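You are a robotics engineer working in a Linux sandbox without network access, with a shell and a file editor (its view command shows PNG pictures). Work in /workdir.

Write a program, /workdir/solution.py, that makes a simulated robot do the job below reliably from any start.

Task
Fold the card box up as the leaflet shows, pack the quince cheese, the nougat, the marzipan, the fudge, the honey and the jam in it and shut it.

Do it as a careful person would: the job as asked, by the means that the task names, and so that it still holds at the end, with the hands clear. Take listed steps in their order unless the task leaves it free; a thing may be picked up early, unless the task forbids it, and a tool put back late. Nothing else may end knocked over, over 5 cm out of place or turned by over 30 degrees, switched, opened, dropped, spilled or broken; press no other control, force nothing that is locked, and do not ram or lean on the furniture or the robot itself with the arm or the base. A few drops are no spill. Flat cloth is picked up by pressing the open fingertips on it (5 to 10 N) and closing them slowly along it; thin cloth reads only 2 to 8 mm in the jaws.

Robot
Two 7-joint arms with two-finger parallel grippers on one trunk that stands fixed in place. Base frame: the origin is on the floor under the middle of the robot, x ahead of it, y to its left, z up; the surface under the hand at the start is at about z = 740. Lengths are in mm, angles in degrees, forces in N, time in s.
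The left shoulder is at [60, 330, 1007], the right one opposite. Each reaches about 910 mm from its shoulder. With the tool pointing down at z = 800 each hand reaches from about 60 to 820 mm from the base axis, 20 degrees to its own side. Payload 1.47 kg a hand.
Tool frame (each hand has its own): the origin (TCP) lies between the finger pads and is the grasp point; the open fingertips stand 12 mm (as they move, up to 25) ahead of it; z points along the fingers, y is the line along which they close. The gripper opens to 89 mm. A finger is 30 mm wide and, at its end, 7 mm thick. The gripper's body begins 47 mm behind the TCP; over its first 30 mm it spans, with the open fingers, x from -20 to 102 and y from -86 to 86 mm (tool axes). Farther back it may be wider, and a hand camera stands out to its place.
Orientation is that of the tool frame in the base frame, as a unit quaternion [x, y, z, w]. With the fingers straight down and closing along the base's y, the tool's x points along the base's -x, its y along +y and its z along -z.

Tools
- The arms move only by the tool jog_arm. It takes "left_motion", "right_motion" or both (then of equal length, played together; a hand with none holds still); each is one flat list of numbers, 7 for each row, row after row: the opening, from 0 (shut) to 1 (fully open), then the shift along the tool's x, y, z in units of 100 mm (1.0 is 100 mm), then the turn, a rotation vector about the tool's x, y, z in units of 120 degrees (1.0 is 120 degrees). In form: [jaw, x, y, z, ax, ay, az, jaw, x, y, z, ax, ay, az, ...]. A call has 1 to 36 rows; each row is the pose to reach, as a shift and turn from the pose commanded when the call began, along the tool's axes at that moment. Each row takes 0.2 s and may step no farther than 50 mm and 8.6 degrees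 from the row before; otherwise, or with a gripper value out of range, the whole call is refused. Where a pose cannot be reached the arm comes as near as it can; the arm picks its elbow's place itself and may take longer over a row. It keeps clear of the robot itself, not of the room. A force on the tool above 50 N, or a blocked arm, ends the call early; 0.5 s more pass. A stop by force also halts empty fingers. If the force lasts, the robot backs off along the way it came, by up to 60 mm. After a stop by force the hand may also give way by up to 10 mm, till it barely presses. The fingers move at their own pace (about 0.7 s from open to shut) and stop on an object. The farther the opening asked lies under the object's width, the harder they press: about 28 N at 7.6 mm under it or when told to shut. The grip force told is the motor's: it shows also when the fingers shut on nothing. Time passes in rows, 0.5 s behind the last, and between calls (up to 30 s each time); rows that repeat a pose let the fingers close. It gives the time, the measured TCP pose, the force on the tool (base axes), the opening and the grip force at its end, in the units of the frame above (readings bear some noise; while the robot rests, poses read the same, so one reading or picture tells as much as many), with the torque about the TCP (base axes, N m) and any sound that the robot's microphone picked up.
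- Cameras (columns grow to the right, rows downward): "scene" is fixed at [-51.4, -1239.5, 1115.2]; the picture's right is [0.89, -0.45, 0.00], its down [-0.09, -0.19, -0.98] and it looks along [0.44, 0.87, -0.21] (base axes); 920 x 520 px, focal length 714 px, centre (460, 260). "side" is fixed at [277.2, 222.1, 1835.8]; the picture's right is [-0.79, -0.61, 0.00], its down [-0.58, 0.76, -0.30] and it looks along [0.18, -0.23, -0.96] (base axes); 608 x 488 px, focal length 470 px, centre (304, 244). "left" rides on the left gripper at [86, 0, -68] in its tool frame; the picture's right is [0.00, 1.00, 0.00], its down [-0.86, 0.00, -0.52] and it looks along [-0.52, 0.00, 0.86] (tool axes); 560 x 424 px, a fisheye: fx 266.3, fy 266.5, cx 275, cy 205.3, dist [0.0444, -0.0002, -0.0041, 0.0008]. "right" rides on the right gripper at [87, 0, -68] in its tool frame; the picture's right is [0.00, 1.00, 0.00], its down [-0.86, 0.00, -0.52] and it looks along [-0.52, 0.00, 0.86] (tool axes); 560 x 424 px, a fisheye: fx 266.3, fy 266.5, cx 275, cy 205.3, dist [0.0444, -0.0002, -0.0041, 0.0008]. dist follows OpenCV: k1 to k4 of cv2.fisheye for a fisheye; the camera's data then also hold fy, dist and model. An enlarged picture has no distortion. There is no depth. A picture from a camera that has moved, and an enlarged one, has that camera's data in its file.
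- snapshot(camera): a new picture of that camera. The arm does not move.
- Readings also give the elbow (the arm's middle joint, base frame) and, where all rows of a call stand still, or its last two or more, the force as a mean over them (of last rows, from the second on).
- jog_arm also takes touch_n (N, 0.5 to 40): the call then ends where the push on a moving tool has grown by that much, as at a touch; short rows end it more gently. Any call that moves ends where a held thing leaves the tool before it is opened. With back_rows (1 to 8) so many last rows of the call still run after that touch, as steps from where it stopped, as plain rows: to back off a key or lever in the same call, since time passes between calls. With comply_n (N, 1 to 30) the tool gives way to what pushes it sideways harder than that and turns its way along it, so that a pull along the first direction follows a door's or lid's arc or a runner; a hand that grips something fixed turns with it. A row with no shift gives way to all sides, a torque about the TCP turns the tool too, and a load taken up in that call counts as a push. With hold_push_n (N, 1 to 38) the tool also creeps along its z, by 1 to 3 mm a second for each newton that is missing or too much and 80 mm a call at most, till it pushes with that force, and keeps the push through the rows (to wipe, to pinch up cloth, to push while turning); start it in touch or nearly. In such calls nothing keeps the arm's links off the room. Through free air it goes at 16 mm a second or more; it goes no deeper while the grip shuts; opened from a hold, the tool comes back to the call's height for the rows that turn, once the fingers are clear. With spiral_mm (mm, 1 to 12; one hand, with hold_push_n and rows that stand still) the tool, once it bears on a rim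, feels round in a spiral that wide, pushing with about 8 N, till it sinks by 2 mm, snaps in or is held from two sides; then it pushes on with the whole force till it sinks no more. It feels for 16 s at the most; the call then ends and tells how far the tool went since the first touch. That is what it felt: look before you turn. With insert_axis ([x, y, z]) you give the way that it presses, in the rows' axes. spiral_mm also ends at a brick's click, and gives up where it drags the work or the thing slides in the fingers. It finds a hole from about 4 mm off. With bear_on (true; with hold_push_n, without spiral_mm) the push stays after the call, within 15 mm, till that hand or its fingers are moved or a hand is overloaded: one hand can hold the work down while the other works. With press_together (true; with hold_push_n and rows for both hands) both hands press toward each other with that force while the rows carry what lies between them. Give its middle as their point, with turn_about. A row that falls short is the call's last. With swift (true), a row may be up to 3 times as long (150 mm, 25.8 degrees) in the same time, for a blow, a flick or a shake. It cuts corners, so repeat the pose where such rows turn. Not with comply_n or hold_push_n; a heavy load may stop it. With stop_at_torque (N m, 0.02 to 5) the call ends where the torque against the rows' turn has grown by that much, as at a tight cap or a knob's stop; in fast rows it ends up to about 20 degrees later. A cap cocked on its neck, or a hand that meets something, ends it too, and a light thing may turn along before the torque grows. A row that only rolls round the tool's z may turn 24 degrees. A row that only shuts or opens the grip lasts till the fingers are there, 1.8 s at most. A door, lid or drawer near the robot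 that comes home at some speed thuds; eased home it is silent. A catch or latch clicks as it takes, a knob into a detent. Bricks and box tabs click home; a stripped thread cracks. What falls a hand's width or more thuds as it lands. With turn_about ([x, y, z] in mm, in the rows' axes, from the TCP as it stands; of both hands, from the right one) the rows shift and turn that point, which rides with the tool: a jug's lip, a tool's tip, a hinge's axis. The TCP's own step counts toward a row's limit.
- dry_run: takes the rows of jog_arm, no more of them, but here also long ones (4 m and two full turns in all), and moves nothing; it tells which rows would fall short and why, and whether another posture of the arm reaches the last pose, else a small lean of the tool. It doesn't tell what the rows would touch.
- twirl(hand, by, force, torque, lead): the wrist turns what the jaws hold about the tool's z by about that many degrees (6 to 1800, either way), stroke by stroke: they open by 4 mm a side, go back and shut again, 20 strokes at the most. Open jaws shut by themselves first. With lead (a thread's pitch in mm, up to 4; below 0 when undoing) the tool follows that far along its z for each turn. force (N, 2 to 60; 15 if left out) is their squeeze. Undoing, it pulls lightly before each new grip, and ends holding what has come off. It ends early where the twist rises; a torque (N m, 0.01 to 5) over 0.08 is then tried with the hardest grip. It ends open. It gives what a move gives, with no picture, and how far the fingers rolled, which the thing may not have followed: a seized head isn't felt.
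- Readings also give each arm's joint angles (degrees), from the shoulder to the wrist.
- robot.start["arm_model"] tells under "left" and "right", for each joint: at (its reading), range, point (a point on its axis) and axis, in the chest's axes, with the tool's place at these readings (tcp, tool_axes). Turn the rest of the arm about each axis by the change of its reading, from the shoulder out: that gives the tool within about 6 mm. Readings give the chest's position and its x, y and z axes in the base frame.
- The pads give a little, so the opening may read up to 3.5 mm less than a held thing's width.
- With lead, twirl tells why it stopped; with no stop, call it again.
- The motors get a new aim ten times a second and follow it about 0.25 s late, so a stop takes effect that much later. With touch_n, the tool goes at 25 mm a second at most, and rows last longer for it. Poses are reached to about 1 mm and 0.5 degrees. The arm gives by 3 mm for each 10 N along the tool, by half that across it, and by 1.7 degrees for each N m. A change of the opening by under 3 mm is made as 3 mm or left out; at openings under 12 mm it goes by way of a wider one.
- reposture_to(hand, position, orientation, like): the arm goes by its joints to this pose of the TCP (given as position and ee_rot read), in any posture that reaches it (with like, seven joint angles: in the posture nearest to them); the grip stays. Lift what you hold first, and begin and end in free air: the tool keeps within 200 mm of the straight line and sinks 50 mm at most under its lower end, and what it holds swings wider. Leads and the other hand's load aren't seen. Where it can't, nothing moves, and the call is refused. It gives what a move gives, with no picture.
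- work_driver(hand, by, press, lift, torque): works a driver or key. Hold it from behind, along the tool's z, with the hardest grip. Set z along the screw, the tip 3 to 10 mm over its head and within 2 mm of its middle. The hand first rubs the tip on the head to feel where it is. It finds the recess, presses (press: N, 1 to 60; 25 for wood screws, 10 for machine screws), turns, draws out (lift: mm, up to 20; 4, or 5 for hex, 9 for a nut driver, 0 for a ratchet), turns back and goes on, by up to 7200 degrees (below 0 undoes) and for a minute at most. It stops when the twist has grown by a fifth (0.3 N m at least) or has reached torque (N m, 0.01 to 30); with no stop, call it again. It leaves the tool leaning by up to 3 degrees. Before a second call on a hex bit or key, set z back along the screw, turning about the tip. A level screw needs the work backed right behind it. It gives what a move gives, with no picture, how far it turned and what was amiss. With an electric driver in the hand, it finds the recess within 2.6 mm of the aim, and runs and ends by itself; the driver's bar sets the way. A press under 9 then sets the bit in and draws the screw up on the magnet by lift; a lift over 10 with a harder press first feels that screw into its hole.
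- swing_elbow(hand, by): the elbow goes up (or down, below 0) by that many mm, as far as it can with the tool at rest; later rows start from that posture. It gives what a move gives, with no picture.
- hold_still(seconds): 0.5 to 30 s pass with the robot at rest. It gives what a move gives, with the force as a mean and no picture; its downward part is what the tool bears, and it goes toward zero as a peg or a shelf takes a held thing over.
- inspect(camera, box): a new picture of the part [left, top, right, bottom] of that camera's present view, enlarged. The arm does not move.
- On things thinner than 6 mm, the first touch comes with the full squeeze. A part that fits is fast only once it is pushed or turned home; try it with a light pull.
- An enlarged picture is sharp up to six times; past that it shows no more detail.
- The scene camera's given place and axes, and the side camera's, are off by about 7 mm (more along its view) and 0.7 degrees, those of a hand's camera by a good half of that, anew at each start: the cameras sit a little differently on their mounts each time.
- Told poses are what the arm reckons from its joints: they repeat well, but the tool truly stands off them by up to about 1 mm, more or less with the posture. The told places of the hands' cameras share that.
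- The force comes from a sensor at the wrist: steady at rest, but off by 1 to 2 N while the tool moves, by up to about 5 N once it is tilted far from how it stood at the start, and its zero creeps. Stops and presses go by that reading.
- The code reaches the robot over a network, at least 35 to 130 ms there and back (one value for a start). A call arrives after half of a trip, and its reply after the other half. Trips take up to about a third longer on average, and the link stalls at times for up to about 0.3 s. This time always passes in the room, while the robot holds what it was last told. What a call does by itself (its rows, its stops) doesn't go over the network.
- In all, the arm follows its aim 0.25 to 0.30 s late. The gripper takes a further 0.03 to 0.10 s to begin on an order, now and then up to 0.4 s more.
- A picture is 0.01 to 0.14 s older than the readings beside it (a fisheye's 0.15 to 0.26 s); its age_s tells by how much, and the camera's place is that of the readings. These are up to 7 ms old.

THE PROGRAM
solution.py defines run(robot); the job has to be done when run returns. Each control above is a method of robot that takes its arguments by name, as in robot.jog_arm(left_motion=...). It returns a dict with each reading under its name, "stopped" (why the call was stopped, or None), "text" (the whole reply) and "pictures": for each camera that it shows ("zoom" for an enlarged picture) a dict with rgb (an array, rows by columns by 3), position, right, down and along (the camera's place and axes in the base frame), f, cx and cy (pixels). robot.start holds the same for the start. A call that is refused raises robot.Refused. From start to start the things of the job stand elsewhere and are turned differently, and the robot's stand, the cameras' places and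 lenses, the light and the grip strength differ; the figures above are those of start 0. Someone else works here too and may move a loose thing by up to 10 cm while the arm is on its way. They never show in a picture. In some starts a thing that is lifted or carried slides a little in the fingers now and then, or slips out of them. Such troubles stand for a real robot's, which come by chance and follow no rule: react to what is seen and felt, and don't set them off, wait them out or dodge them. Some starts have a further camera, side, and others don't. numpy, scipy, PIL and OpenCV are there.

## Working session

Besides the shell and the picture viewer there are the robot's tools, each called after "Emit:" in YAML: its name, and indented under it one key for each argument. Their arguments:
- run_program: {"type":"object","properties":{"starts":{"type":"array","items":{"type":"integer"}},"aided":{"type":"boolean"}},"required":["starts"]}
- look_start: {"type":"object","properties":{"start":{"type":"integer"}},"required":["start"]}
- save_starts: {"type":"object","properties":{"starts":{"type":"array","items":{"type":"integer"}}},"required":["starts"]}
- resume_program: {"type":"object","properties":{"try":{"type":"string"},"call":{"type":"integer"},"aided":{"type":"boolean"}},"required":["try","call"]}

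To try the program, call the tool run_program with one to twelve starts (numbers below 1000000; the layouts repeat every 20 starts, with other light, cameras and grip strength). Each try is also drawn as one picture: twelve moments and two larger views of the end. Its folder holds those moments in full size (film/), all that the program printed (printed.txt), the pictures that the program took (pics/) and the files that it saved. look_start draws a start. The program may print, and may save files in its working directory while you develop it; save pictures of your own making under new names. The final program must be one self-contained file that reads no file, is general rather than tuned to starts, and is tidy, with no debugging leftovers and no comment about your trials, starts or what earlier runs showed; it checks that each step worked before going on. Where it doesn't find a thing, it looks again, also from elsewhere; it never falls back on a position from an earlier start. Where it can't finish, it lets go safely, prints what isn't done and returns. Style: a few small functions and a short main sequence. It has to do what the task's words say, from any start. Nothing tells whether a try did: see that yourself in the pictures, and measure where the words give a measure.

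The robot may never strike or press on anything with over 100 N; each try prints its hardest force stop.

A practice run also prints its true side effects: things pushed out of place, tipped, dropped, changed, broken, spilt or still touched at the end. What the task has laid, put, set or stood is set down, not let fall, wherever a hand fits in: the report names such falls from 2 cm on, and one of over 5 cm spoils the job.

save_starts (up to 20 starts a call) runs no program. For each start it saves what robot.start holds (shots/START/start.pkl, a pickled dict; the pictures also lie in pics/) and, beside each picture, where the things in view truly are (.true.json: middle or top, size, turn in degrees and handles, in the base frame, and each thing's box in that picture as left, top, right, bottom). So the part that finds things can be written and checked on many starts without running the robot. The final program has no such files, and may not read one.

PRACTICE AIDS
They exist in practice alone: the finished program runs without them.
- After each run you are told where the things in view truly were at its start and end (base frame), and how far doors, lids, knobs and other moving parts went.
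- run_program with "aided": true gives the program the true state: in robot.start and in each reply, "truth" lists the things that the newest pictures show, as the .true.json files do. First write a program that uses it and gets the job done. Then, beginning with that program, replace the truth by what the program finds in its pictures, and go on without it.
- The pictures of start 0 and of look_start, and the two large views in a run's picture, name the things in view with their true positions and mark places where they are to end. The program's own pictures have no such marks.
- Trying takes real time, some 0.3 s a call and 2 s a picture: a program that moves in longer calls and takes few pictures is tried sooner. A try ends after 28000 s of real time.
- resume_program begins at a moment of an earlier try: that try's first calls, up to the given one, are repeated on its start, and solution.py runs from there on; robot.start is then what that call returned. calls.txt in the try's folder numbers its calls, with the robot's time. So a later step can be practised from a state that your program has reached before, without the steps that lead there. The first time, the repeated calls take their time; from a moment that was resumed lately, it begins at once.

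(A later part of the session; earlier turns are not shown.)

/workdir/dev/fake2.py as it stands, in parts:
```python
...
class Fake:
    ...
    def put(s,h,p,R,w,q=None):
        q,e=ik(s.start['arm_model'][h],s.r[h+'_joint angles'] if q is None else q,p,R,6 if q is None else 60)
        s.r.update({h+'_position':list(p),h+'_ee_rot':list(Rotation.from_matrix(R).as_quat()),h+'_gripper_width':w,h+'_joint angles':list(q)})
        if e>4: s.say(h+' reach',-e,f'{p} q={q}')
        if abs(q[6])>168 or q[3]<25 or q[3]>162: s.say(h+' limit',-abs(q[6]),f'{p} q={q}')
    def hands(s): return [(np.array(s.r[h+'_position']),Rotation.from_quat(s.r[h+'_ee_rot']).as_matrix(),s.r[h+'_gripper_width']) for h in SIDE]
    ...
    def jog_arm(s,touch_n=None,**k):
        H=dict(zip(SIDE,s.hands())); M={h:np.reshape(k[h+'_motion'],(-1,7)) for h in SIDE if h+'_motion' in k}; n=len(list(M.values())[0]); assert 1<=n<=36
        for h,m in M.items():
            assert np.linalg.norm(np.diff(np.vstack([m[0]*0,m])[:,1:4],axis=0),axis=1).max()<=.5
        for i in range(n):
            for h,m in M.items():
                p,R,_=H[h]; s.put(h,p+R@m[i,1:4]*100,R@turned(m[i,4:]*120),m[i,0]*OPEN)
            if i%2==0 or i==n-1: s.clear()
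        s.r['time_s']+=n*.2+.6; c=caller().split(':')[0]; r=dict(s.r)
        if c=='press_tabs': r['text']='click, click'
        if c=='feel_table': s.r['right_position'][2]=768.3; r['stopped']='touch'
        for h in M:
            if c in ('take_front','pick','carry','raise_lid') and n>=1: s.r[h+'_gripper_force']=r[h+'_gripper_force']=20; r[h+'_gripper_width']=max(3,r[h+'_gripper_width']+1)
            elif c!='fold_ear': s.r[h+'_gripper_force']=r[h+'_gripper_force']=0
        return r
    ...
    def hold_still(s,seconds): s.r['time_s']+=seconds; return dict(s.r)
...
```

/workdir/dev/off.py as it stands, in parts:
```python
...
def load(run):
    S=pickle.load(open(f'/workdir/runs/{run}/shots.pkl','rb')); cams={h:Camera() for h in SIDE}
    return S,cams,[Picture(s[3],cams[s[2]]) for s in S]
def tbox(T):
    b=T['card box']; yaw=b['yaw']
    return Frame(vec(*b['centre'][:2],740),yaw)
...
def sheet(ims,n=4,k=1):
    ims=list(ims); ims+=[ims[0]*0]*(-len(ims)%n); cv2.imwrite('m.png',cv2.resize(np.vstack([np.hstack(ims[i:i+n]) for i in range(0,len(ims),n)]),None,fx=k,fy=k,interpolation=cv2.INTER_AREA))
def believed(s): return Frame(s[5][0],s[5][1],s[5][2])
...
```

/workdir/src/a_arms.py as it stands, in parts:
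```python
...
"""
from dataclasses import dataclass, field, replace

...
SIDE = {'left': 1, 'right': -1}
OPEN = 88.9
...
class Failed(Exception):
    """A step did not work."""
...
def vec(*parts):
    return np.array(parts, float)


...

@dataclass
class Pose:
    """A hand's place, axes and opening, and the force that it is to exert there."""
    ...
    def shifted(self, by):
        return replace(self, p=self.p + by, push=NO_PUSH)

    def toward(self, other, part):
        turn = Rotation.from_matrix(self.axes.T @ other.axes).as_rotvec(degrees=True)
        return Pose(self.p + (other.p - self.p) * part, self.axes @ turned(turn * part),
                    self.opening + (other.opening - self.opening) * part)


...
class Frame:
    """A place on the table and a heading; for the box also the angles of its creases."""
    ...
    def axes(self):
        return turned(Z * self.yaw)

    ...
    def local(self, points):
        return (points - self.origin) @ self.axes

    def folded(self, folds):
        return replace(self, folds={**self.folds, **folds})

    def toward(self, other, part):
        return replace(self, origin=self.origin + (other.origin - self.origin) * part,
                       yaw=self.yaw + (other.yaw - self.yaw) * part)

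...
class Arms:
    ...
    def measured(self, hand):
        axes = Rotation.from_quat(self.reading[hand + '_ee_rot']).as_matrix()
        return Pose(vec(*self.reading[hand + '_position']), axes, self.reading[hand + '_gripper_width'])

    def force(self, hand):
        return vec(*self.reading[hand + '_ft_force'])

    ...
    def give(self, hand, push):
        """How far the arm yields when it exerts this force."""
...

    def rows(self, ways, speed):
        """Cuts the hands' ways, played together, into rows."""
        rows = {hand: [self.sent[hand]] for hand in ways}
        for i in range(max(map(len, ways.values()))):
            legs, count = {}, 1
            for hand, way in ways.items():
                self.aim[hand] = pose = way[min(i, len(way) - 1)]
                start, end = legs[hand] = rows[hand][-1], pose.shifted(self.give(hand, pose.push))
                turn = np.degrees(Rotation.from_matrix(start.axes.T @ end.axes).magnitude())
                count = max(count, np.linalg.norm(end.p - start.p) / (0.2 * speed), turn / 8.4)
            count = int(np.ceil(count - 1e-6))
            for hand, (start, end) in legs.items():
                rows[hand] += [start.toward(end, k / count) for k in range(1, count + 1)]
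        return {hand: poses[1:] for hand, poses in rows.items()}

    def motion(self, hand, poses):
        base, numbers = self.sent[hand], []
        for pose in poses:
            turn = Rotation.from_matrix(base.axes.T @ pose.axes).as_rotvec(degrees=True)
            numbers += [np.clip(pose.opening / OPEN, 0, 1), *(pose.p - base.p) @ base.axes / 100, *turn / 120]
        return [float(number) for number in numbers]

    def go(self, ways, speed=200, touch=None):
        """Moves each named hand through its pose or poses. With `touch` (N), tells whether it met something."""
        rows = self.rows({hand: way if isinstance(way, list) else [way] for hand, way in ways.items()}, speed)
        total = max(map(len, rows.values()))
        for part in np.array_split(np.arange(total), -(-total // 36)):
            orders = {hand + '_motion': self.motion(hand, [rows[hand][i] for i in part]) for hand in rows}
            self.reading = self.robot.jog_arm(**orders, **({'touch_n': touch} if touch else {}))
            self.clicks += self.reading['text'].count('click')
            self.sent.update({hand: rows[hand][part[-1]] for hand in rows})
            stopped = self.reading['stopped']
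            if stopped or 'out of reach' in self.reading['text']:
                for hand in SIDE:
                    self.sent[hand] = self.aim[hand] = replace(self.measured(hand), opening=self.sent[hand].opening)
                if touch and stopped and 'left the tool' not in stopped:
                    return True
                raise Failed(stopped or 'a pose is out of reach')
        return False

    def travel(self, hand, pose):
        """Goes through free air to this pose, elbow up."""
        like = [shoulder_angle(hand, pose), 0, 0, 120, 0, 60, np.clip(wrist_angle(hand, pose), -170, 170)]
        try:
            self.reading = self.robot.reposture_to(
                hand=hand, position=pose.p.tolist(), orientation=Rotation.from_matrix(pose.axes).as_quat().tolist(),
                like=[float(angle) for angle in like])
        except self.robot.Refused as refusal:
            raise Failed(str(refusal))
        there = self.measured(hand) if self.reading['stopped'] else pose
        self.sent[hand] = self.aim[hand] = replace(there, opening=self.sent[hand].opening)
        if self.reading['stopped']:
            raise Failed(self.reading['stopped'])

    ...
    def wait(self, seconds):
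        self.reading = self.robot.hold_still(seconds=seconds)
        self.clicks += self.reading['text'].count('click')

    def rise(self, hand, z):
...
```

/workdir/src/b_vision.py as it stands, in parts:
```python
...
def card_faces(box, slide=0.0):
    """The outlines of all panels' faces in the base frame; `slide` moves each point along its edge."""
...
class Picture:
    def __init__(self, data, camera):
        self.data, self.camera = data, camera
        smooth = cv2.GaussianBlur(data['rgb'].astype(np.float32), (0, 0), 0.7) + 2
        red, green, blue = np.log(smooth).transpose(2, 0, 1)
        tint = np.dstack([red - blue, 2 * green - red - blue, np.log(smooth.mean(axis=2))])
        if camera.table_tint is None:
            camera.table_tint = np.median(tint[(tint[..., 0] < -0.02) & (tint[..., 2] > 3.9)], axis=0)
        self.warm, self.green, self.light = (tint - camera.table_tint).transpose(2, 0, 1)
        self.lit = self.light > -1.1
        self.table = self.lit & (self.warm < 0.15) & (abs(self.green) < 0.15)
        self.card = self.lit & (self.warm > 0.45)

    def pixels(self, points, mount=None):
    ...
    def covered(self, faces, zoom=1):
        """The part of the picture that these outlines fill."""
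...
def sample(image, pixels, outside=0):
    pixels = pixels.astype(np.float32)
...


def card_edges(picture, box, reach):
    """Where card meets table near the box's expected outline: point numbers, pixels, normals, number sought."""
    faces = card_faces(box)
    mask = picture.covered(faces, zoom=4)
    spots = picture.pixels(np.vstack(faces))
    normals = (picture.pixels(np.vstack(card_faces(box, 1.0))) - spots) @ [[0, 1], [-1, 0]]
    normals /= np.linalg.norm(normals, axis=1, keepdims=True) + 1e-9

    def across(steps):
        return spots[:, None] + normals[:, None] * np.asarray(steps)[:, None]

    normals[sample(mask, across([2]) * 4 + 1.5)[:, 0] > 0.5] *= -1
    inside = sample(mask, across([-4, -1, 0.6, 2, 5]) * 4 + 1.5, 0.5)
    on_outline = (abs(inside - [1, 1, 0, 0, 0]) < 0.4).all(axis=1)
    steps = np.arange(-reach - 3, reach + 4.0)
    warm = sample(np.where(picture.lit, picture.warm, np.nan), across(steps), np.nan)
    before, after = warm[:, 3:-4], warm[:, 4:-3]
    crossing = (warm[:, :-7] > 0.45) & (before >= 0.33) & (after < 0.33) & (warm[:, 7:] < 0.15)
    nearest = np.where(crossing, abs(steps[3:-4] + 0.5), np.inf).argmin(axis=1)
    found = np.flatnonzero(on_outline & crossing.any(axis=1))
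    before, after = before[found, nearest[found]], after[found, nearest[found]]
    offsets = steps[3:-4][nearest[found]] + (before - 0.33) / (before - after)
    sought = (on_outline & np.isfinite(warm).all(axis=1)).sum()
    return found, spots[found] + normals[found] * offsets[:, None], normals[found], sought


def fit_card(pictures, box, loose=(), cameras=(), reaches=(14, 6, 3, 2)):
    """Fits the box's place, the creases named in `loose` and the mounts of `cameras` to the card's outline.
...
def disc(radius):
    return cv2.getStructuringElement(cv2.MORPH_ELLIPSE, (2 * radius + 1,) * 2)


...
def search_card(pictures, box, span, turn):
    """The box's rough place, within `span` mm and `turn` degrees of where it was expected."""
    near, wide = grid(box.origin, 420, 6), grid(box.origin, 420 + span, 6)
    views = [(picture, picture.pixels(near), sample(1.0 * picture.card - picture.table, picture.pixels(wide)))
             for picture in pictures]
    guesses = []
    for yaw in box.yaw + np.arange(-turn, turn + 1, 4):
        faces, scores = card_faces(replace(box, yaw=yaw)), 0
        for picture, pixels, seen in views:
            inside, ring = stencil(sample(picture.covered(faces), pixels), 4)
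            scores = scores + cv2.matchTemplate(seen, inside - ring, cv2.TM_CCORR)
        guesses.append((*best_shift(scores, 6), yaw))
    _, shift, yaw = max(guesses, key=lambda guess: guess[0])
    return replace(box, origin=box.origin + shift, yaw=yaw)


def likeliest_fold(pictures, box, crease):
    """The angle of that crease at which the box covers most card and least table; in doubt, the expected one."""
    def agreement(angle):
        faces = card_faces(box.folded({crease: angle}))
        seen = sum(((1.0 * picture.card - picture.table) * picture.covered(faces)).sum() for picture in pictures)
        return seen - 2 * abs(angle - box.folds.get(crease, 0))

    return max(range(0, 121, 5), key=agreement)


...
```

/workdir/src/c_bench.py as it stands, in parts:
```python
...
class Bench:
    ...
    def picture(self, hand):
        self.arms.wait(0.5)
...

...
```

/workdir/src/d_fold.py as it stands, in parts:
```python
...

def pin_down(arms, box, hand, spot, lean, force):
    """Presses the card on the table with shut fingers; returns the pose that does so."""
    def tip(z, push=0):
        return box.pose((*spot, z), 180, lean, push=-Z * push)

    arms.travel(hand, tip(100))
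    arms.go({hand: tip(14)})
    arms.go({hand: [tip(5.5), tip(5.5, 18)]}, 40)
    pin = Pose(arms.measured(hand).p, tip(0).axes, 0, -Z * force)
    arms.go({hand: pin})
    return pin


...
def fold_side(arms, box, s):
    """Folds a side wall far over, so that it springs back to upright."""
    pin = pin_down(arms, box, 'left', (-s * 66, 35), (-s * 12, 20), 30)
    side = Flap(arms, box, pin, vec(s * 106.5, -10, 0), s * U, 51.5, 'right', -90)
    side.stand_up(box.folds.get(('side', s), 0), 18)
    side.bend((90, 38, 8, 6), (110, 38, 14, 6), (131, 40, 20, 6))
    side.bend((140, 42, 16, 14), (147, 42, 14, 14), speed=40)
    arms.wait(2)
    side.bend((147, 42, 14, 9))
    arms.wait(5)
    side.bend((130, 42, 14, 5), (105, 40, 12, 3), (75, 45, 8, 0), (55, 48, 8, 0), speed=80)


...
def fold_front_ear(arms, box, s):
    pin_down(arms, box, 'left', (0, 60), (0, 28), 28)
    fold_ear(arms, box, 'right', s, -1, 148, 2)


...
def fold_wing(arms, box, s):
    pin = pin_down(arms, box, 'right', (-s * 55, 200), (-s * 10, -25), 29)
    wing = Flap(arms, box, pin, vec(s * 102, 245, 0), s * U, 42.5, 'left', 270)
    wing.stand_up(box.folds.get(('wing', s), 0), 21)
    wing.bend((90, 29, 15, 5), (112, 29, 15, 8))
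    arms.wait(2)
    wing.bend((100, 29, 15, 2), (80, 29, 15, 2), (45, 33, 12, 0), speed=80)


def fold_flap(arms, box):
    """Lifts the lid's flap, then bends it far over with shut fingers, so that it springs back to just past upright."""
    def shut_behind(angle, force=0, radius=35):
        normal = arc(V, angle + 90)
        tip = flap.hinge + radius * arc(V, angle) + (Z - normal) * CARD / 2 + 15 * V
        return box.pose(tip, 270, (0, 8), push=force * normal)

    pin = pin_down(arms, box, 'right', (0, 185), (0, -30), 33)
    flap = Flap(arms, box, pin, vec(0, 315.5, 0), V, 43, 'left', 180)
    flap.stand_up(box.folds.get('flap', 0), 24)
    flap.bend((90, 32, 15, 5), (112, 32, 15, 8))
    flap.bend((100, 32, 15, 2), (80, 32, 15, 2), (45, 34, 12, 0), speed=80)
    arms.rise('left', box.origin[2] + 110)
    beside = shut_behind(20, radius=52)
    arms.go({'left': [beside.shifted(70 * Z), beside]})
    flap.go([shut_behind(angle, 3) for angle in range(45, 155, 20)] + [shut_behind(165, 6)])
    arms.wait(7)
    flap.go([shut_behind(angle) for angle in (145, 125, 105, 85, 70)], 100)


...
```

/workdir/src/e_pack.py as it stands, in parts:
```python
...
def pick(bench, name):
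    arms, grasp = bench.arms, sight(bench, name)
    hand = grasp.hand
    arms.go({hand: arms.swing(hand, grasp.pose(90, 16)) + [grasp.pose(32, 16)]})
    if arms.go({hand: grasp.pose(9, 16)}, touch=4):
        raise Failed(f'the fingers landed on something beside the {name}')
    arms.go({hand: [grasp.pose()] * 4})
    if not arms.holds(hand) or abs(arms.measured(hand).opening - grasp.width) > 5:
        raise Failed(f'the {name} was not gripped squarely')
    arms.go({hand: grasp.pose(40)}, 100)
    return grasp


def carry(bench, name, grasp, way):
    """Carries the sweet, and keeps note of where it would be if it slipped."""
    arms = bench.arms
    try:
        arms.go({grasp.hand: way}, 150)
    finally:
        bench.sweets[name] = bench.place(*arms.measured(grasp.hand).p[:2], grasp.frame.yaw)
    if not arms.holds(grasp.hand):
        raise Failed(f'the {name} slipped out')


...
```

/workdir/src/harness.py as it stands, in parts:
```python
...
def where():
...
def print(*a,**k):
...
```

View /workdir/tmp/m.png

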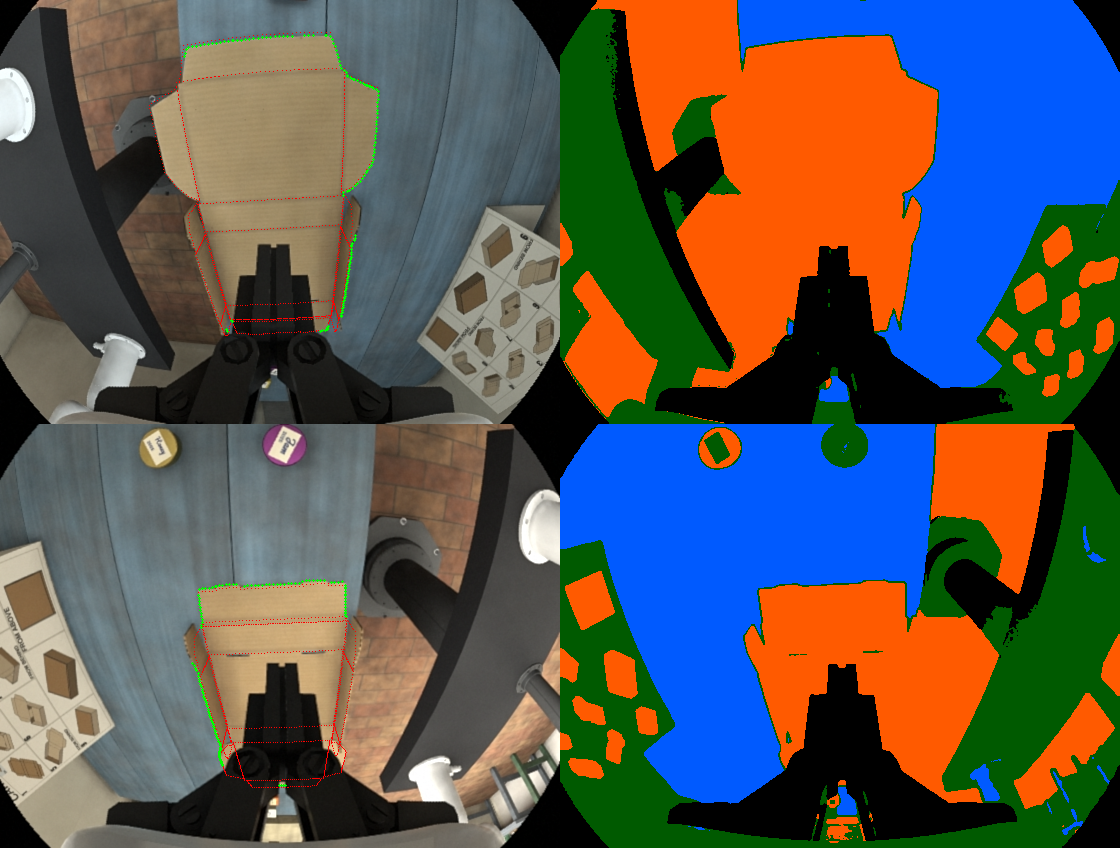

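```bash
cd /workdir; cat > tmp/t8.py <<'E'
exec(open('/workdir/dev/off.py').read())
np.set_printoptions(precision=2)
ims=[]
for run,near,k in (('059_start0',368,(175,177)),('059_start11',236,(129,131)),('058_start9',326,None),('058_start2',326,None),('058_start18',182,None),('058_start1',230,None)):
    S,cams,P=load(run)
    for i,(s,p) in enumerate(zip(S,P)):
        if (k and s[0] in k) or (not k and i in (4,11)):
            B=tbox(s[4]).folded({('side',1):86,('side',-1):85} if k else {}); m=cv2.erode(p.covered(card_faces(B)),disc(3))>0
            f=p.covered([np.array([(x,y,740.) for x,y in [(near-25,y) for y in range(-400,401,20)]+[(near-150,y) for y in range(400,-401,-20)]])])>0
            f&=~(cv2.dilate(p.covered(card_faces(B)),disc(4))>0)&p.card; m&=p.card
            q=lambda a,m: np.percentile(a[m],[2,50,98]) if m.any() else ''
            print(run,s[2],'card w',q(p.warm,m),'g',q(p.green,m),'l',q(p.light,m),'| floor w',q(p.warm,f),'g',q(p.green,f),'l',q(p.light,f))
            if s[2]=='left' and len(ims)<4: ims.append(np.dstack([np.clip(128+p.green*500,0,255).astype(np.uint8)]*3))
sheet(ims,4,.8)
E
python3 tmp/t8.py
```

```text
059_start0 left card w [0.65 0.69 0.77] g [0.02 0.06 0.08] l [-0.31  0.23  0.37] | floor w [0.48 0.73 0.79] g [-0.2  -0.12 -0.  ] l [-0.76 -0.25  0.14]
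059_start0 right card w [0.57 0.66 0.78] g [0.01 0.06 0.08] l [-0.27  0.34  0.44] | floor w [0.6  0.69 0.77] g [-0.19 -0.1  -0.03] l [-0.43  0.05  0.41]
059_start11 left card w [0.64 0.69 0.78] g [0.01 0.06 0.09] l [-0.41  0.18  0.25] | floor w [0.46 0.65 0.77] g [-0.22 -0.12 -0.01] l [-1.04 -0.42 -0.02]
059_start11 right card w [0.56 0.67 0.77] g [0.01 0.05 0.08] l [-0.33  0.29  0.4 ] | floor w [0.5  0.64 0.72] g [-0.18 -0.09 -0.04] l [-1.05 -0.14  0.24]
058_start9 left card w [0.58 0.63 0.65] g [0.01 0.04 0.05] l [0.02 0.11 0.17] | floor w [0.48 0.69 0.76] g [-0.19 -0.11  0.01] l [-1.07 -0.54 -0.02]
058_start9 right card w [0.52 0.61 0.63] g [0.01 0.04 0.09] l [-0.61  0.47  0.55] | floor w [0.57 0.66 0.73] g [-0.19 -0.09 -0.02] l [-0.68  0.09  0.42]
058_start2 left card w [0.59 0.65 0.68] g [0.03 0.06 0.08] l [-0.05  0.17  0.29] | floor w [0.47 0.72 0.8 ] g [-0.18 -0.12  0.  ] l [-0.9  -0.53 -0.2 ]
058_start2 right card w [0.59 0.67 0.72] g [0.02 0.07 0.1 ] l [0.04 0.26 0.44] | floor w [0.55 0.73 0.83] g [-0.2 -0.1  0. ] l [-0.78 -0.29  0.08]
058_start18 left card w [0.59 0.66 0.68] g [0.03 0.06 0.08] l [-0.26  0.23  0.27] | floor w  g  l 
058_start18 right card w [0.61 0.66 0.69] g [0.03 0.07 0.09] l [0.17 0.32 0.42] | floor w  g  l 
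058_start1 left card w [0.61 0.69 0.72] g [0.03 0.06 0.08] l [0.04 0.24 0.32] | floor w [0.45 0.46 0.47] g [-0.01 -0.    0.01] l [-0.15 -0.13 -0.12]
058_start1 right card w [0.6  0.67 0.7 ] g [0.03 0.06 0.08] l [0.17 0.38 0.52] | floor w [0.46 0.58 0.68] g [-0.19 -0.14 -0.08] l [-1.07 -0.63  0.2 ]
```

View /workdir/tmp/m.png

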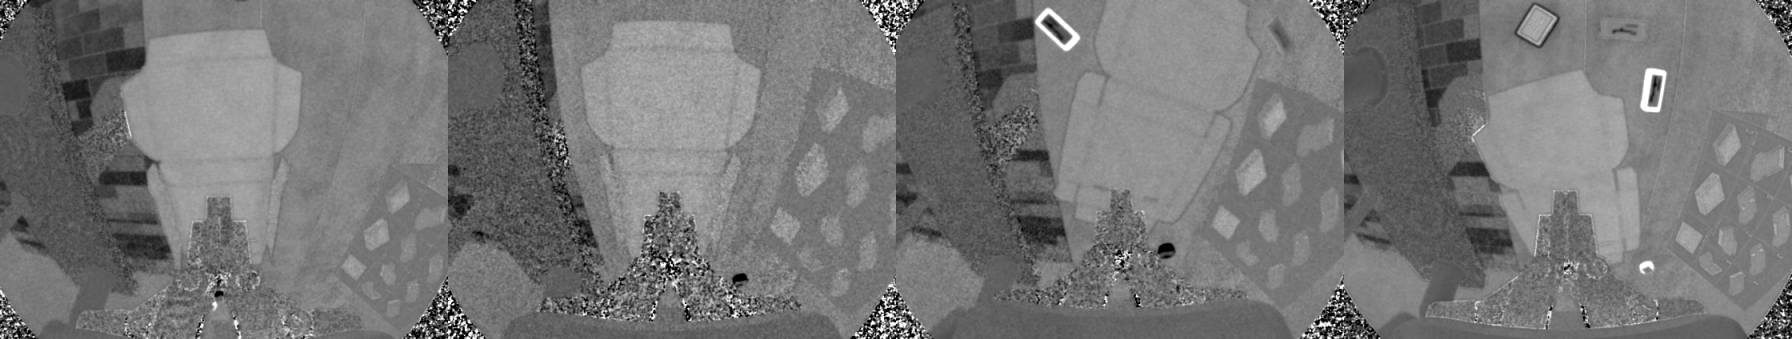

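```bash
cd /workdir; python3 - <<'E'
s=open('src/b_vision.py').read()
s=s.replace("""        self.card = self.lit & (self.warm > 0.45)
""","""        self.brown = self.warm + 6 * np.minimum(cv2.GaussianBlur(self.green, (0, 0), 1), 0)
        self.card = self.lit * np.clip((self.brown - 0.33) / 0.25, -1, 1)
""")
old=s[s.index("    warm = sample(np.where(picture.lit, picture.warm"):s.index("    nearest = np.where(crossing")]
s=s.replace(old,old.replace("picture.warm","picture.brown").replace("warm = ","brown = ").replace("warm[","brown[").replace("< 0.15","< 0.2"))
s=s.replace("np.isfinite(warm)","np.isfinite(brown)").replace("Where card meets table near","Where the card ends near")
s=s.replace("sample(1.0 * picture.card - picture.table, picture.pixels(wide))","sample(picture.card, picture.pixels(wide))")
s=s.replace("((1.0 * picture.card - picture.table) * picture.covered(faces))","(picture.card * picture.covered(faces))")
s=s.replace("covers most card and least table;","covers most card and least else;")
open('src/b_vision.py','w').write(s)

s=open('src/a_arms.py').read()
old=s[s.index("    def rows(self"):s.index("    def travel")]
s=s.replace(old,'''    def rows(self, ways, speed):
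        """Cuts the hands' ways, played together, into rows that hold a pose for each hand."""
        rows = [dict(self.sent)]
        for i in range(max(map(len, ways.values()))):
            start, end, count = rows[-1], dict(rows[-1]), 1
            for hand, way in ways.items():
                self.aim[hand] = pose = way[min(i, len(way) - 1)]
                end[hand] = pose.shifted(self.give(hand, pose.push))
                turn = np.degrees(Rotation.from_matrix(start[hand].axes.T @ pose.axes).magnitude())
                count = max(count, np.linalg.norm(end[hand].p - start[hand].p) / (0.2 * speed), turn / 8.4)
            count = int(np.ceil(count - 1e-6))
            rows += [{hand: start[hand].toward(end[hand], k / count) for hand in SIDE} for k in range(1, count + 1)]
        return rows[1:]

    def motion(self, hand, rows):
        base, numbers = self.sent[hand], []
        for pose in (row[hand] for row in rows):
            turn = Rotation.from_matrix(base.axes.T @ pose.axes).as_rotvec(degrees=True)
            numbers += [np.clip(pose.opening / OPEN, 0, 1), *(pose.p - base.p) @ base.axes / 100, *turn / 120]
        return [float(number) for number in numbers]

    def go(self, ways, speed=200, touch=None, carrying=False):
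        """Moves each named hand through its pose or poses. With `touch` (N), tells whether it met something."""
        rows = self.rows({hand: way if isinstance(way, list) else [way] for hand, way in ways.items()}, speed)
        hands = list(ways)
        while rows:
            part = rows[:36]
            orders = {hand + '_motion': self.motion(hand, part) for hand in hands}
            self.note(self.robot.jog_arm(**orders, **({'touch_n': touch} if touch else {})))
            stopped = self.reading['stopped'] or ''
            if not stopped and 'out of reach' not in self.reading['text']:
                self.sent, rows = dict(part[-1]), rows[36:]
                continue
            self.sent = {hand: replace(self.measured(hand), opening=part[-1][hand].opening) for hand in SIDE}
            if 'left the tool' in stopped and not carrying:
                rows, hands = rows[int(re.search(r'row (\\d+)', stopped)[1]) - 1:], list(SIDE)
                rows = [{hand: self.sent[hand].toward(rows[0][hand], 0.5) for hand in SIDE}] + rows
                continue
            self.aim = dict(self.sent)
            if touch and 'force' in stopped:
                return True
            raise Failed(stopped or 'a pose is out of reach')
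        return False

    def note(self, reading):
        self.reading = reading
        self.clicks += reading['text'].count('click')

''')
s=s.replace("""        self.reading = self.robot.hold_still(seconds=seconds)
        self.clicks += self.reading['text'].count('click')
""","""        self.note(self.robot.hold_still(seconds=seconds))
""")
s=s.replace("from dataclasses import","import re\nfrom dataclasses import")
open('src/a_arms.py','w').write(s)

s=open('src/e_pack.py').read()
s=s.replace("arms.go({grasp.hand: way}, 150)","arms.go({grasp.hand: way}, 150, carrying=True)")
s=s.replace("    arms.go({hand: grasp.pose(40)}, 100)\n    return grasp","    carry(bench, name, grasp, [grasp.pose(40)])\n    return grasp")
open('src/e_pack.py','w').write(s)

s=open('src/d_fold.py').read()
old=s[s.index("def pin_down"):s.index("@dataclass\nclass Flap")]
s=s.replace(old,'''def pin_down(arms, box, hand, spot, lean, force, yaw=180):
    """Presses the card on the table with shut fingers; returns the pose that does so."""
    def tip(z, push=0):
        return box.pose((*spot, z), yaw, (0, lean), push=-Z * push)

    arms.travel(hand, tip(100))
    arms.go({hand: tip(14)})
    arms.go({hand: [tip(5.5), tip(5.5, 18)]}, 40)
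    pin = Pose(arms.measured(hand).p, tip(0).axes, 0, -Z * 24)
    arms.go({hand: pin})
    pin.push = pin.push * force / max(arms.force(hand)[2], 21)
    arms.go({hand: pin})
    return pin


''')
s=s.replace("(-s * 66, 35), (-s * 12, 20), 30)","(-s * 66, 35), 22, 30, 100 - s * 55)").replace("(0, 60), (0, 28)","(0, 60), 28")
s=s.replace("(-s * 55, 200), (-s * 10, -25), 29)","(-s * 55, 200), -25, 29)").replace("(0, 185), (0, -30), 33","(0, 185), -30, 33")
open('src/d_fold.py','w').write(s)
E
sed -i "s/or q\[3\]>162:/or q[3]>176 or abs(q[5])<10:/" dev/fake2.py; sed -i "s/r\['stopped'\]='touch'/r['stopped']='force'/" dev/fake2.py
for s in 1 18 9; do python3 dev/fake2.py $s > tmp/f$s.txt 2>&1 & done
cat > tmp/t9.py <<'E'
exec(open('/workdir/dev/off.py').read())
for run in sys.argv[1:]:
    S,cams,P=load(run); n=14 if run<'059' else 12; P=P[:n]; B=tbox(S[n-1][4])
    G=search_card(P[1::n//2],Frame(vec(470,-20,740)),260,64); F,q=fit_card(P,G,cameras=list(cams.values()))
    print(run,f'{q:.2f}',F.local(B.origin)[:2],*[c.mount for c in cams.values()])
    print('   ',*[F.local(fit_card([p],F,reaches=(4,2))[0].origin)[:2] for p in P])
    for i in range(n,len(S)-1):
        if S[i][2]=='left' and S[i+1][2]=='right' and S[i+1][0]-S[i][0]==2:
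            ps=[Picture(S[k][3],cams[S[k][2]]) for k in (i,i+1)]; b=search_card(ps,believed(S[i]),150,48)
            for c in b.folds: 
                if c[0]=='side': b=b.folded({c:likeliest_fold(ps,b,c)})
            b,q=fit_card(ps,b,loose=list(b.folds)); print('     look',S[i][0],f'{q:.2f}',b.local(tbox(S[i][4]).origin)[:2],np.array(list(b.folds.values())))
            if S[i][0]>180: break
E
python3 tmp/t9.py 059_start0 059_start11 058_start2 058_start9; wait;  for s in 1 18 9; do grep -v -E '\] 0$|\] -?90$|^The box' tmp/f$s.txt | cut -c1-120; done
```

```text
059_start0 0.85 [1.2 2.8] [ 2.1  0.  11.9  0.1 -0.4  0.6] [-2.   1.6  7.8  0.  -0.4 -0.1]
    [-0.   0.9] [ 0.1 -0.1] [-0.1  0.9] [-0.1  0.4] [0.  0.2] [-0.2  0.7] [ 0.1 -0.7] [-0.3 -0.9] [-0.5  0.2] [ 0.1 -0.4] [-0.1  0.9] [-0.1 -0.4]
     look 101 0.83 [0.7 2.5] []
     look 115 0.84 [0.3 2.5] []
     look 129 0.83 [0.2 2.8] []
     look 152 0.73 [0.7 3. ] [86.3]
     look 175 0.71 [-0.7  3.4] [87.  81.2]
     look 198 0.72 [-0.2  3.1] [86.9 83.1]
059_start11 0.98 [-1.1  1. ] [-1.1  0.2  2.6 -0.3  0.4 -0. ] [ 2.9 -2.3  2.7 -0.   0.   0.1]
    [0.2 0.9] [-0.3 -0.5] [ 0.1 -0.3] [-0.1 -0.4] [-0.3 -1.1] [0.2 0.1] [0.2 0.1] [-0.3 -0.1] [0.4 0. ] [0.  0.2] [-0.1  0.4] [0.5 0.6]
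     look 66 0.97 [-1.5  0.6] []
     look 83 0.97 [-1.1  0.1] [0.7]
     look 106 0.91 [-1.3  0.2] [86.9]
     look 129 0.81 [-0.8  0.7] [86.9 85.3]
     look 147 0.87 [-0.7  0.8] [86.9 85.2 87.1]
     look 165 0.91 [-1.   0.2] [87.  85.6 86.4 86.1]
     look 185 0.90 [-1.7  0.7] [87.  85.6 89.7 89.8 74.5]
058_start2 0.89 [0.1 1.6] [-1.   2.8  7.   0.2  0.5  0.1] [ 0.7 -0.8 -1.4  0.3  0.  -0.2]
    [0.3 0.4] [-0.  -0.2] [-0.3  0.2] [0.  0.2] [0.1 0. ] [-0.  -0.1] [-0.2  0. ] [ 0.2 -0.7] [ 0.  -0.1] [0.  0.3] [-0.  -0.1] [-0.  -0.4] [-0.2  0.8] [-0.2  0.4]
058_start9 0.97 [0.6 0.3] [-1.9  1.  -3.4 -0.5  0.2 -0.3] [ 1.1  1.2 -0.3 -0.2  0.1 -0.5]
    [ 0.1 -0.2] [-0.5  0.1] [-0.5  0.1] [-0.3  0.1] [-0.2  0.2] [-0.   1.5] [0.  0.2] [-2.3  0.5] [0.1 0.4] [-0.6 -0.7] [ 0.2 -0.6] [0.3 0.3] [ 0.9 -0.1] [ 0.9 -0.2]
near,far 230.0 680.0 [430.   0. 741.] [395.  20. 741.]
time 888 cpu 38
fold_side:788 clear 22 L.body R.link
raise_lid:917 clear 21 L.finger R.wrist
shut_lid:1183 left leaflet 11 
near,far 176.0 560.0 [360.   0. 741.] [275.  20. 741.]
time 919 cpu 38
fold_side:788 clear 22 L.body R.link
pin_down:715 right limit -6 [305.   79.7 768.5] q=[ 53.2  17.6   8.7 137.   69.1   9.9  -6.1]
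lift:763 right limit -6 [305.   79.7 768.5] q=[ 53.2  17.6   8.7 137.   69.1   9.9  -6.1]
fold_wing:868 right limit -6 [305.   79.7 768.5] q=[ 53.2  17.6   8.7 137.   69.1   9.9  -6.1]
rest:565 right limit -6 [305.   79.7 768.5] q=[ 53.2  17.6   8.7 137.   69.1   9.9  -6.1]
raise_lid:917 clear 21 L.finger R.wrist
carry:1041 left limit -156 [245.  210.  807.9] q=[  22.3  -36.5   15.5  177.2   14.5   39.2 -156.5]
shut_lid:1183 left leaflet 11 
rest:565 left limit -14 [241.5 122.  831. ] q=[ 26.3 -36.1  16.5 177.1  66.1  34.9 -13.8]
near,far 326.0 716.0 [441.   0. 741.] [406.  20. 741.]
time 903 cpu 37
fold_side:788 clear 22 L.body R.link
raise_lid:917 clear 21 L.finger R.wrist
put_in:1096 left limit -170 [376.  210.  857.9] q=[ -10.5  -18.    32.   152.4   13.7   43.9 -169.7]
rest:565 left limit -171 [376. 210. 891.] q=[  -9.9  -22.6   30.3  149.7   14.5   51.  -170.8]
```

```bash
cd /workdir; ls; wc -l src/*
```

```text
__pycache__
dev
pics
runs
shots
solution.py
src
start0
tmp
  235 src/a_arms.py
  283 src/b_vision.py
  133 src/c_bench.py
  308 src/d_fold.py
  261 src/e_pack.py
   10 src/exp.py
   93 src/harness.py
    1 src/model.py
 1324 total
```

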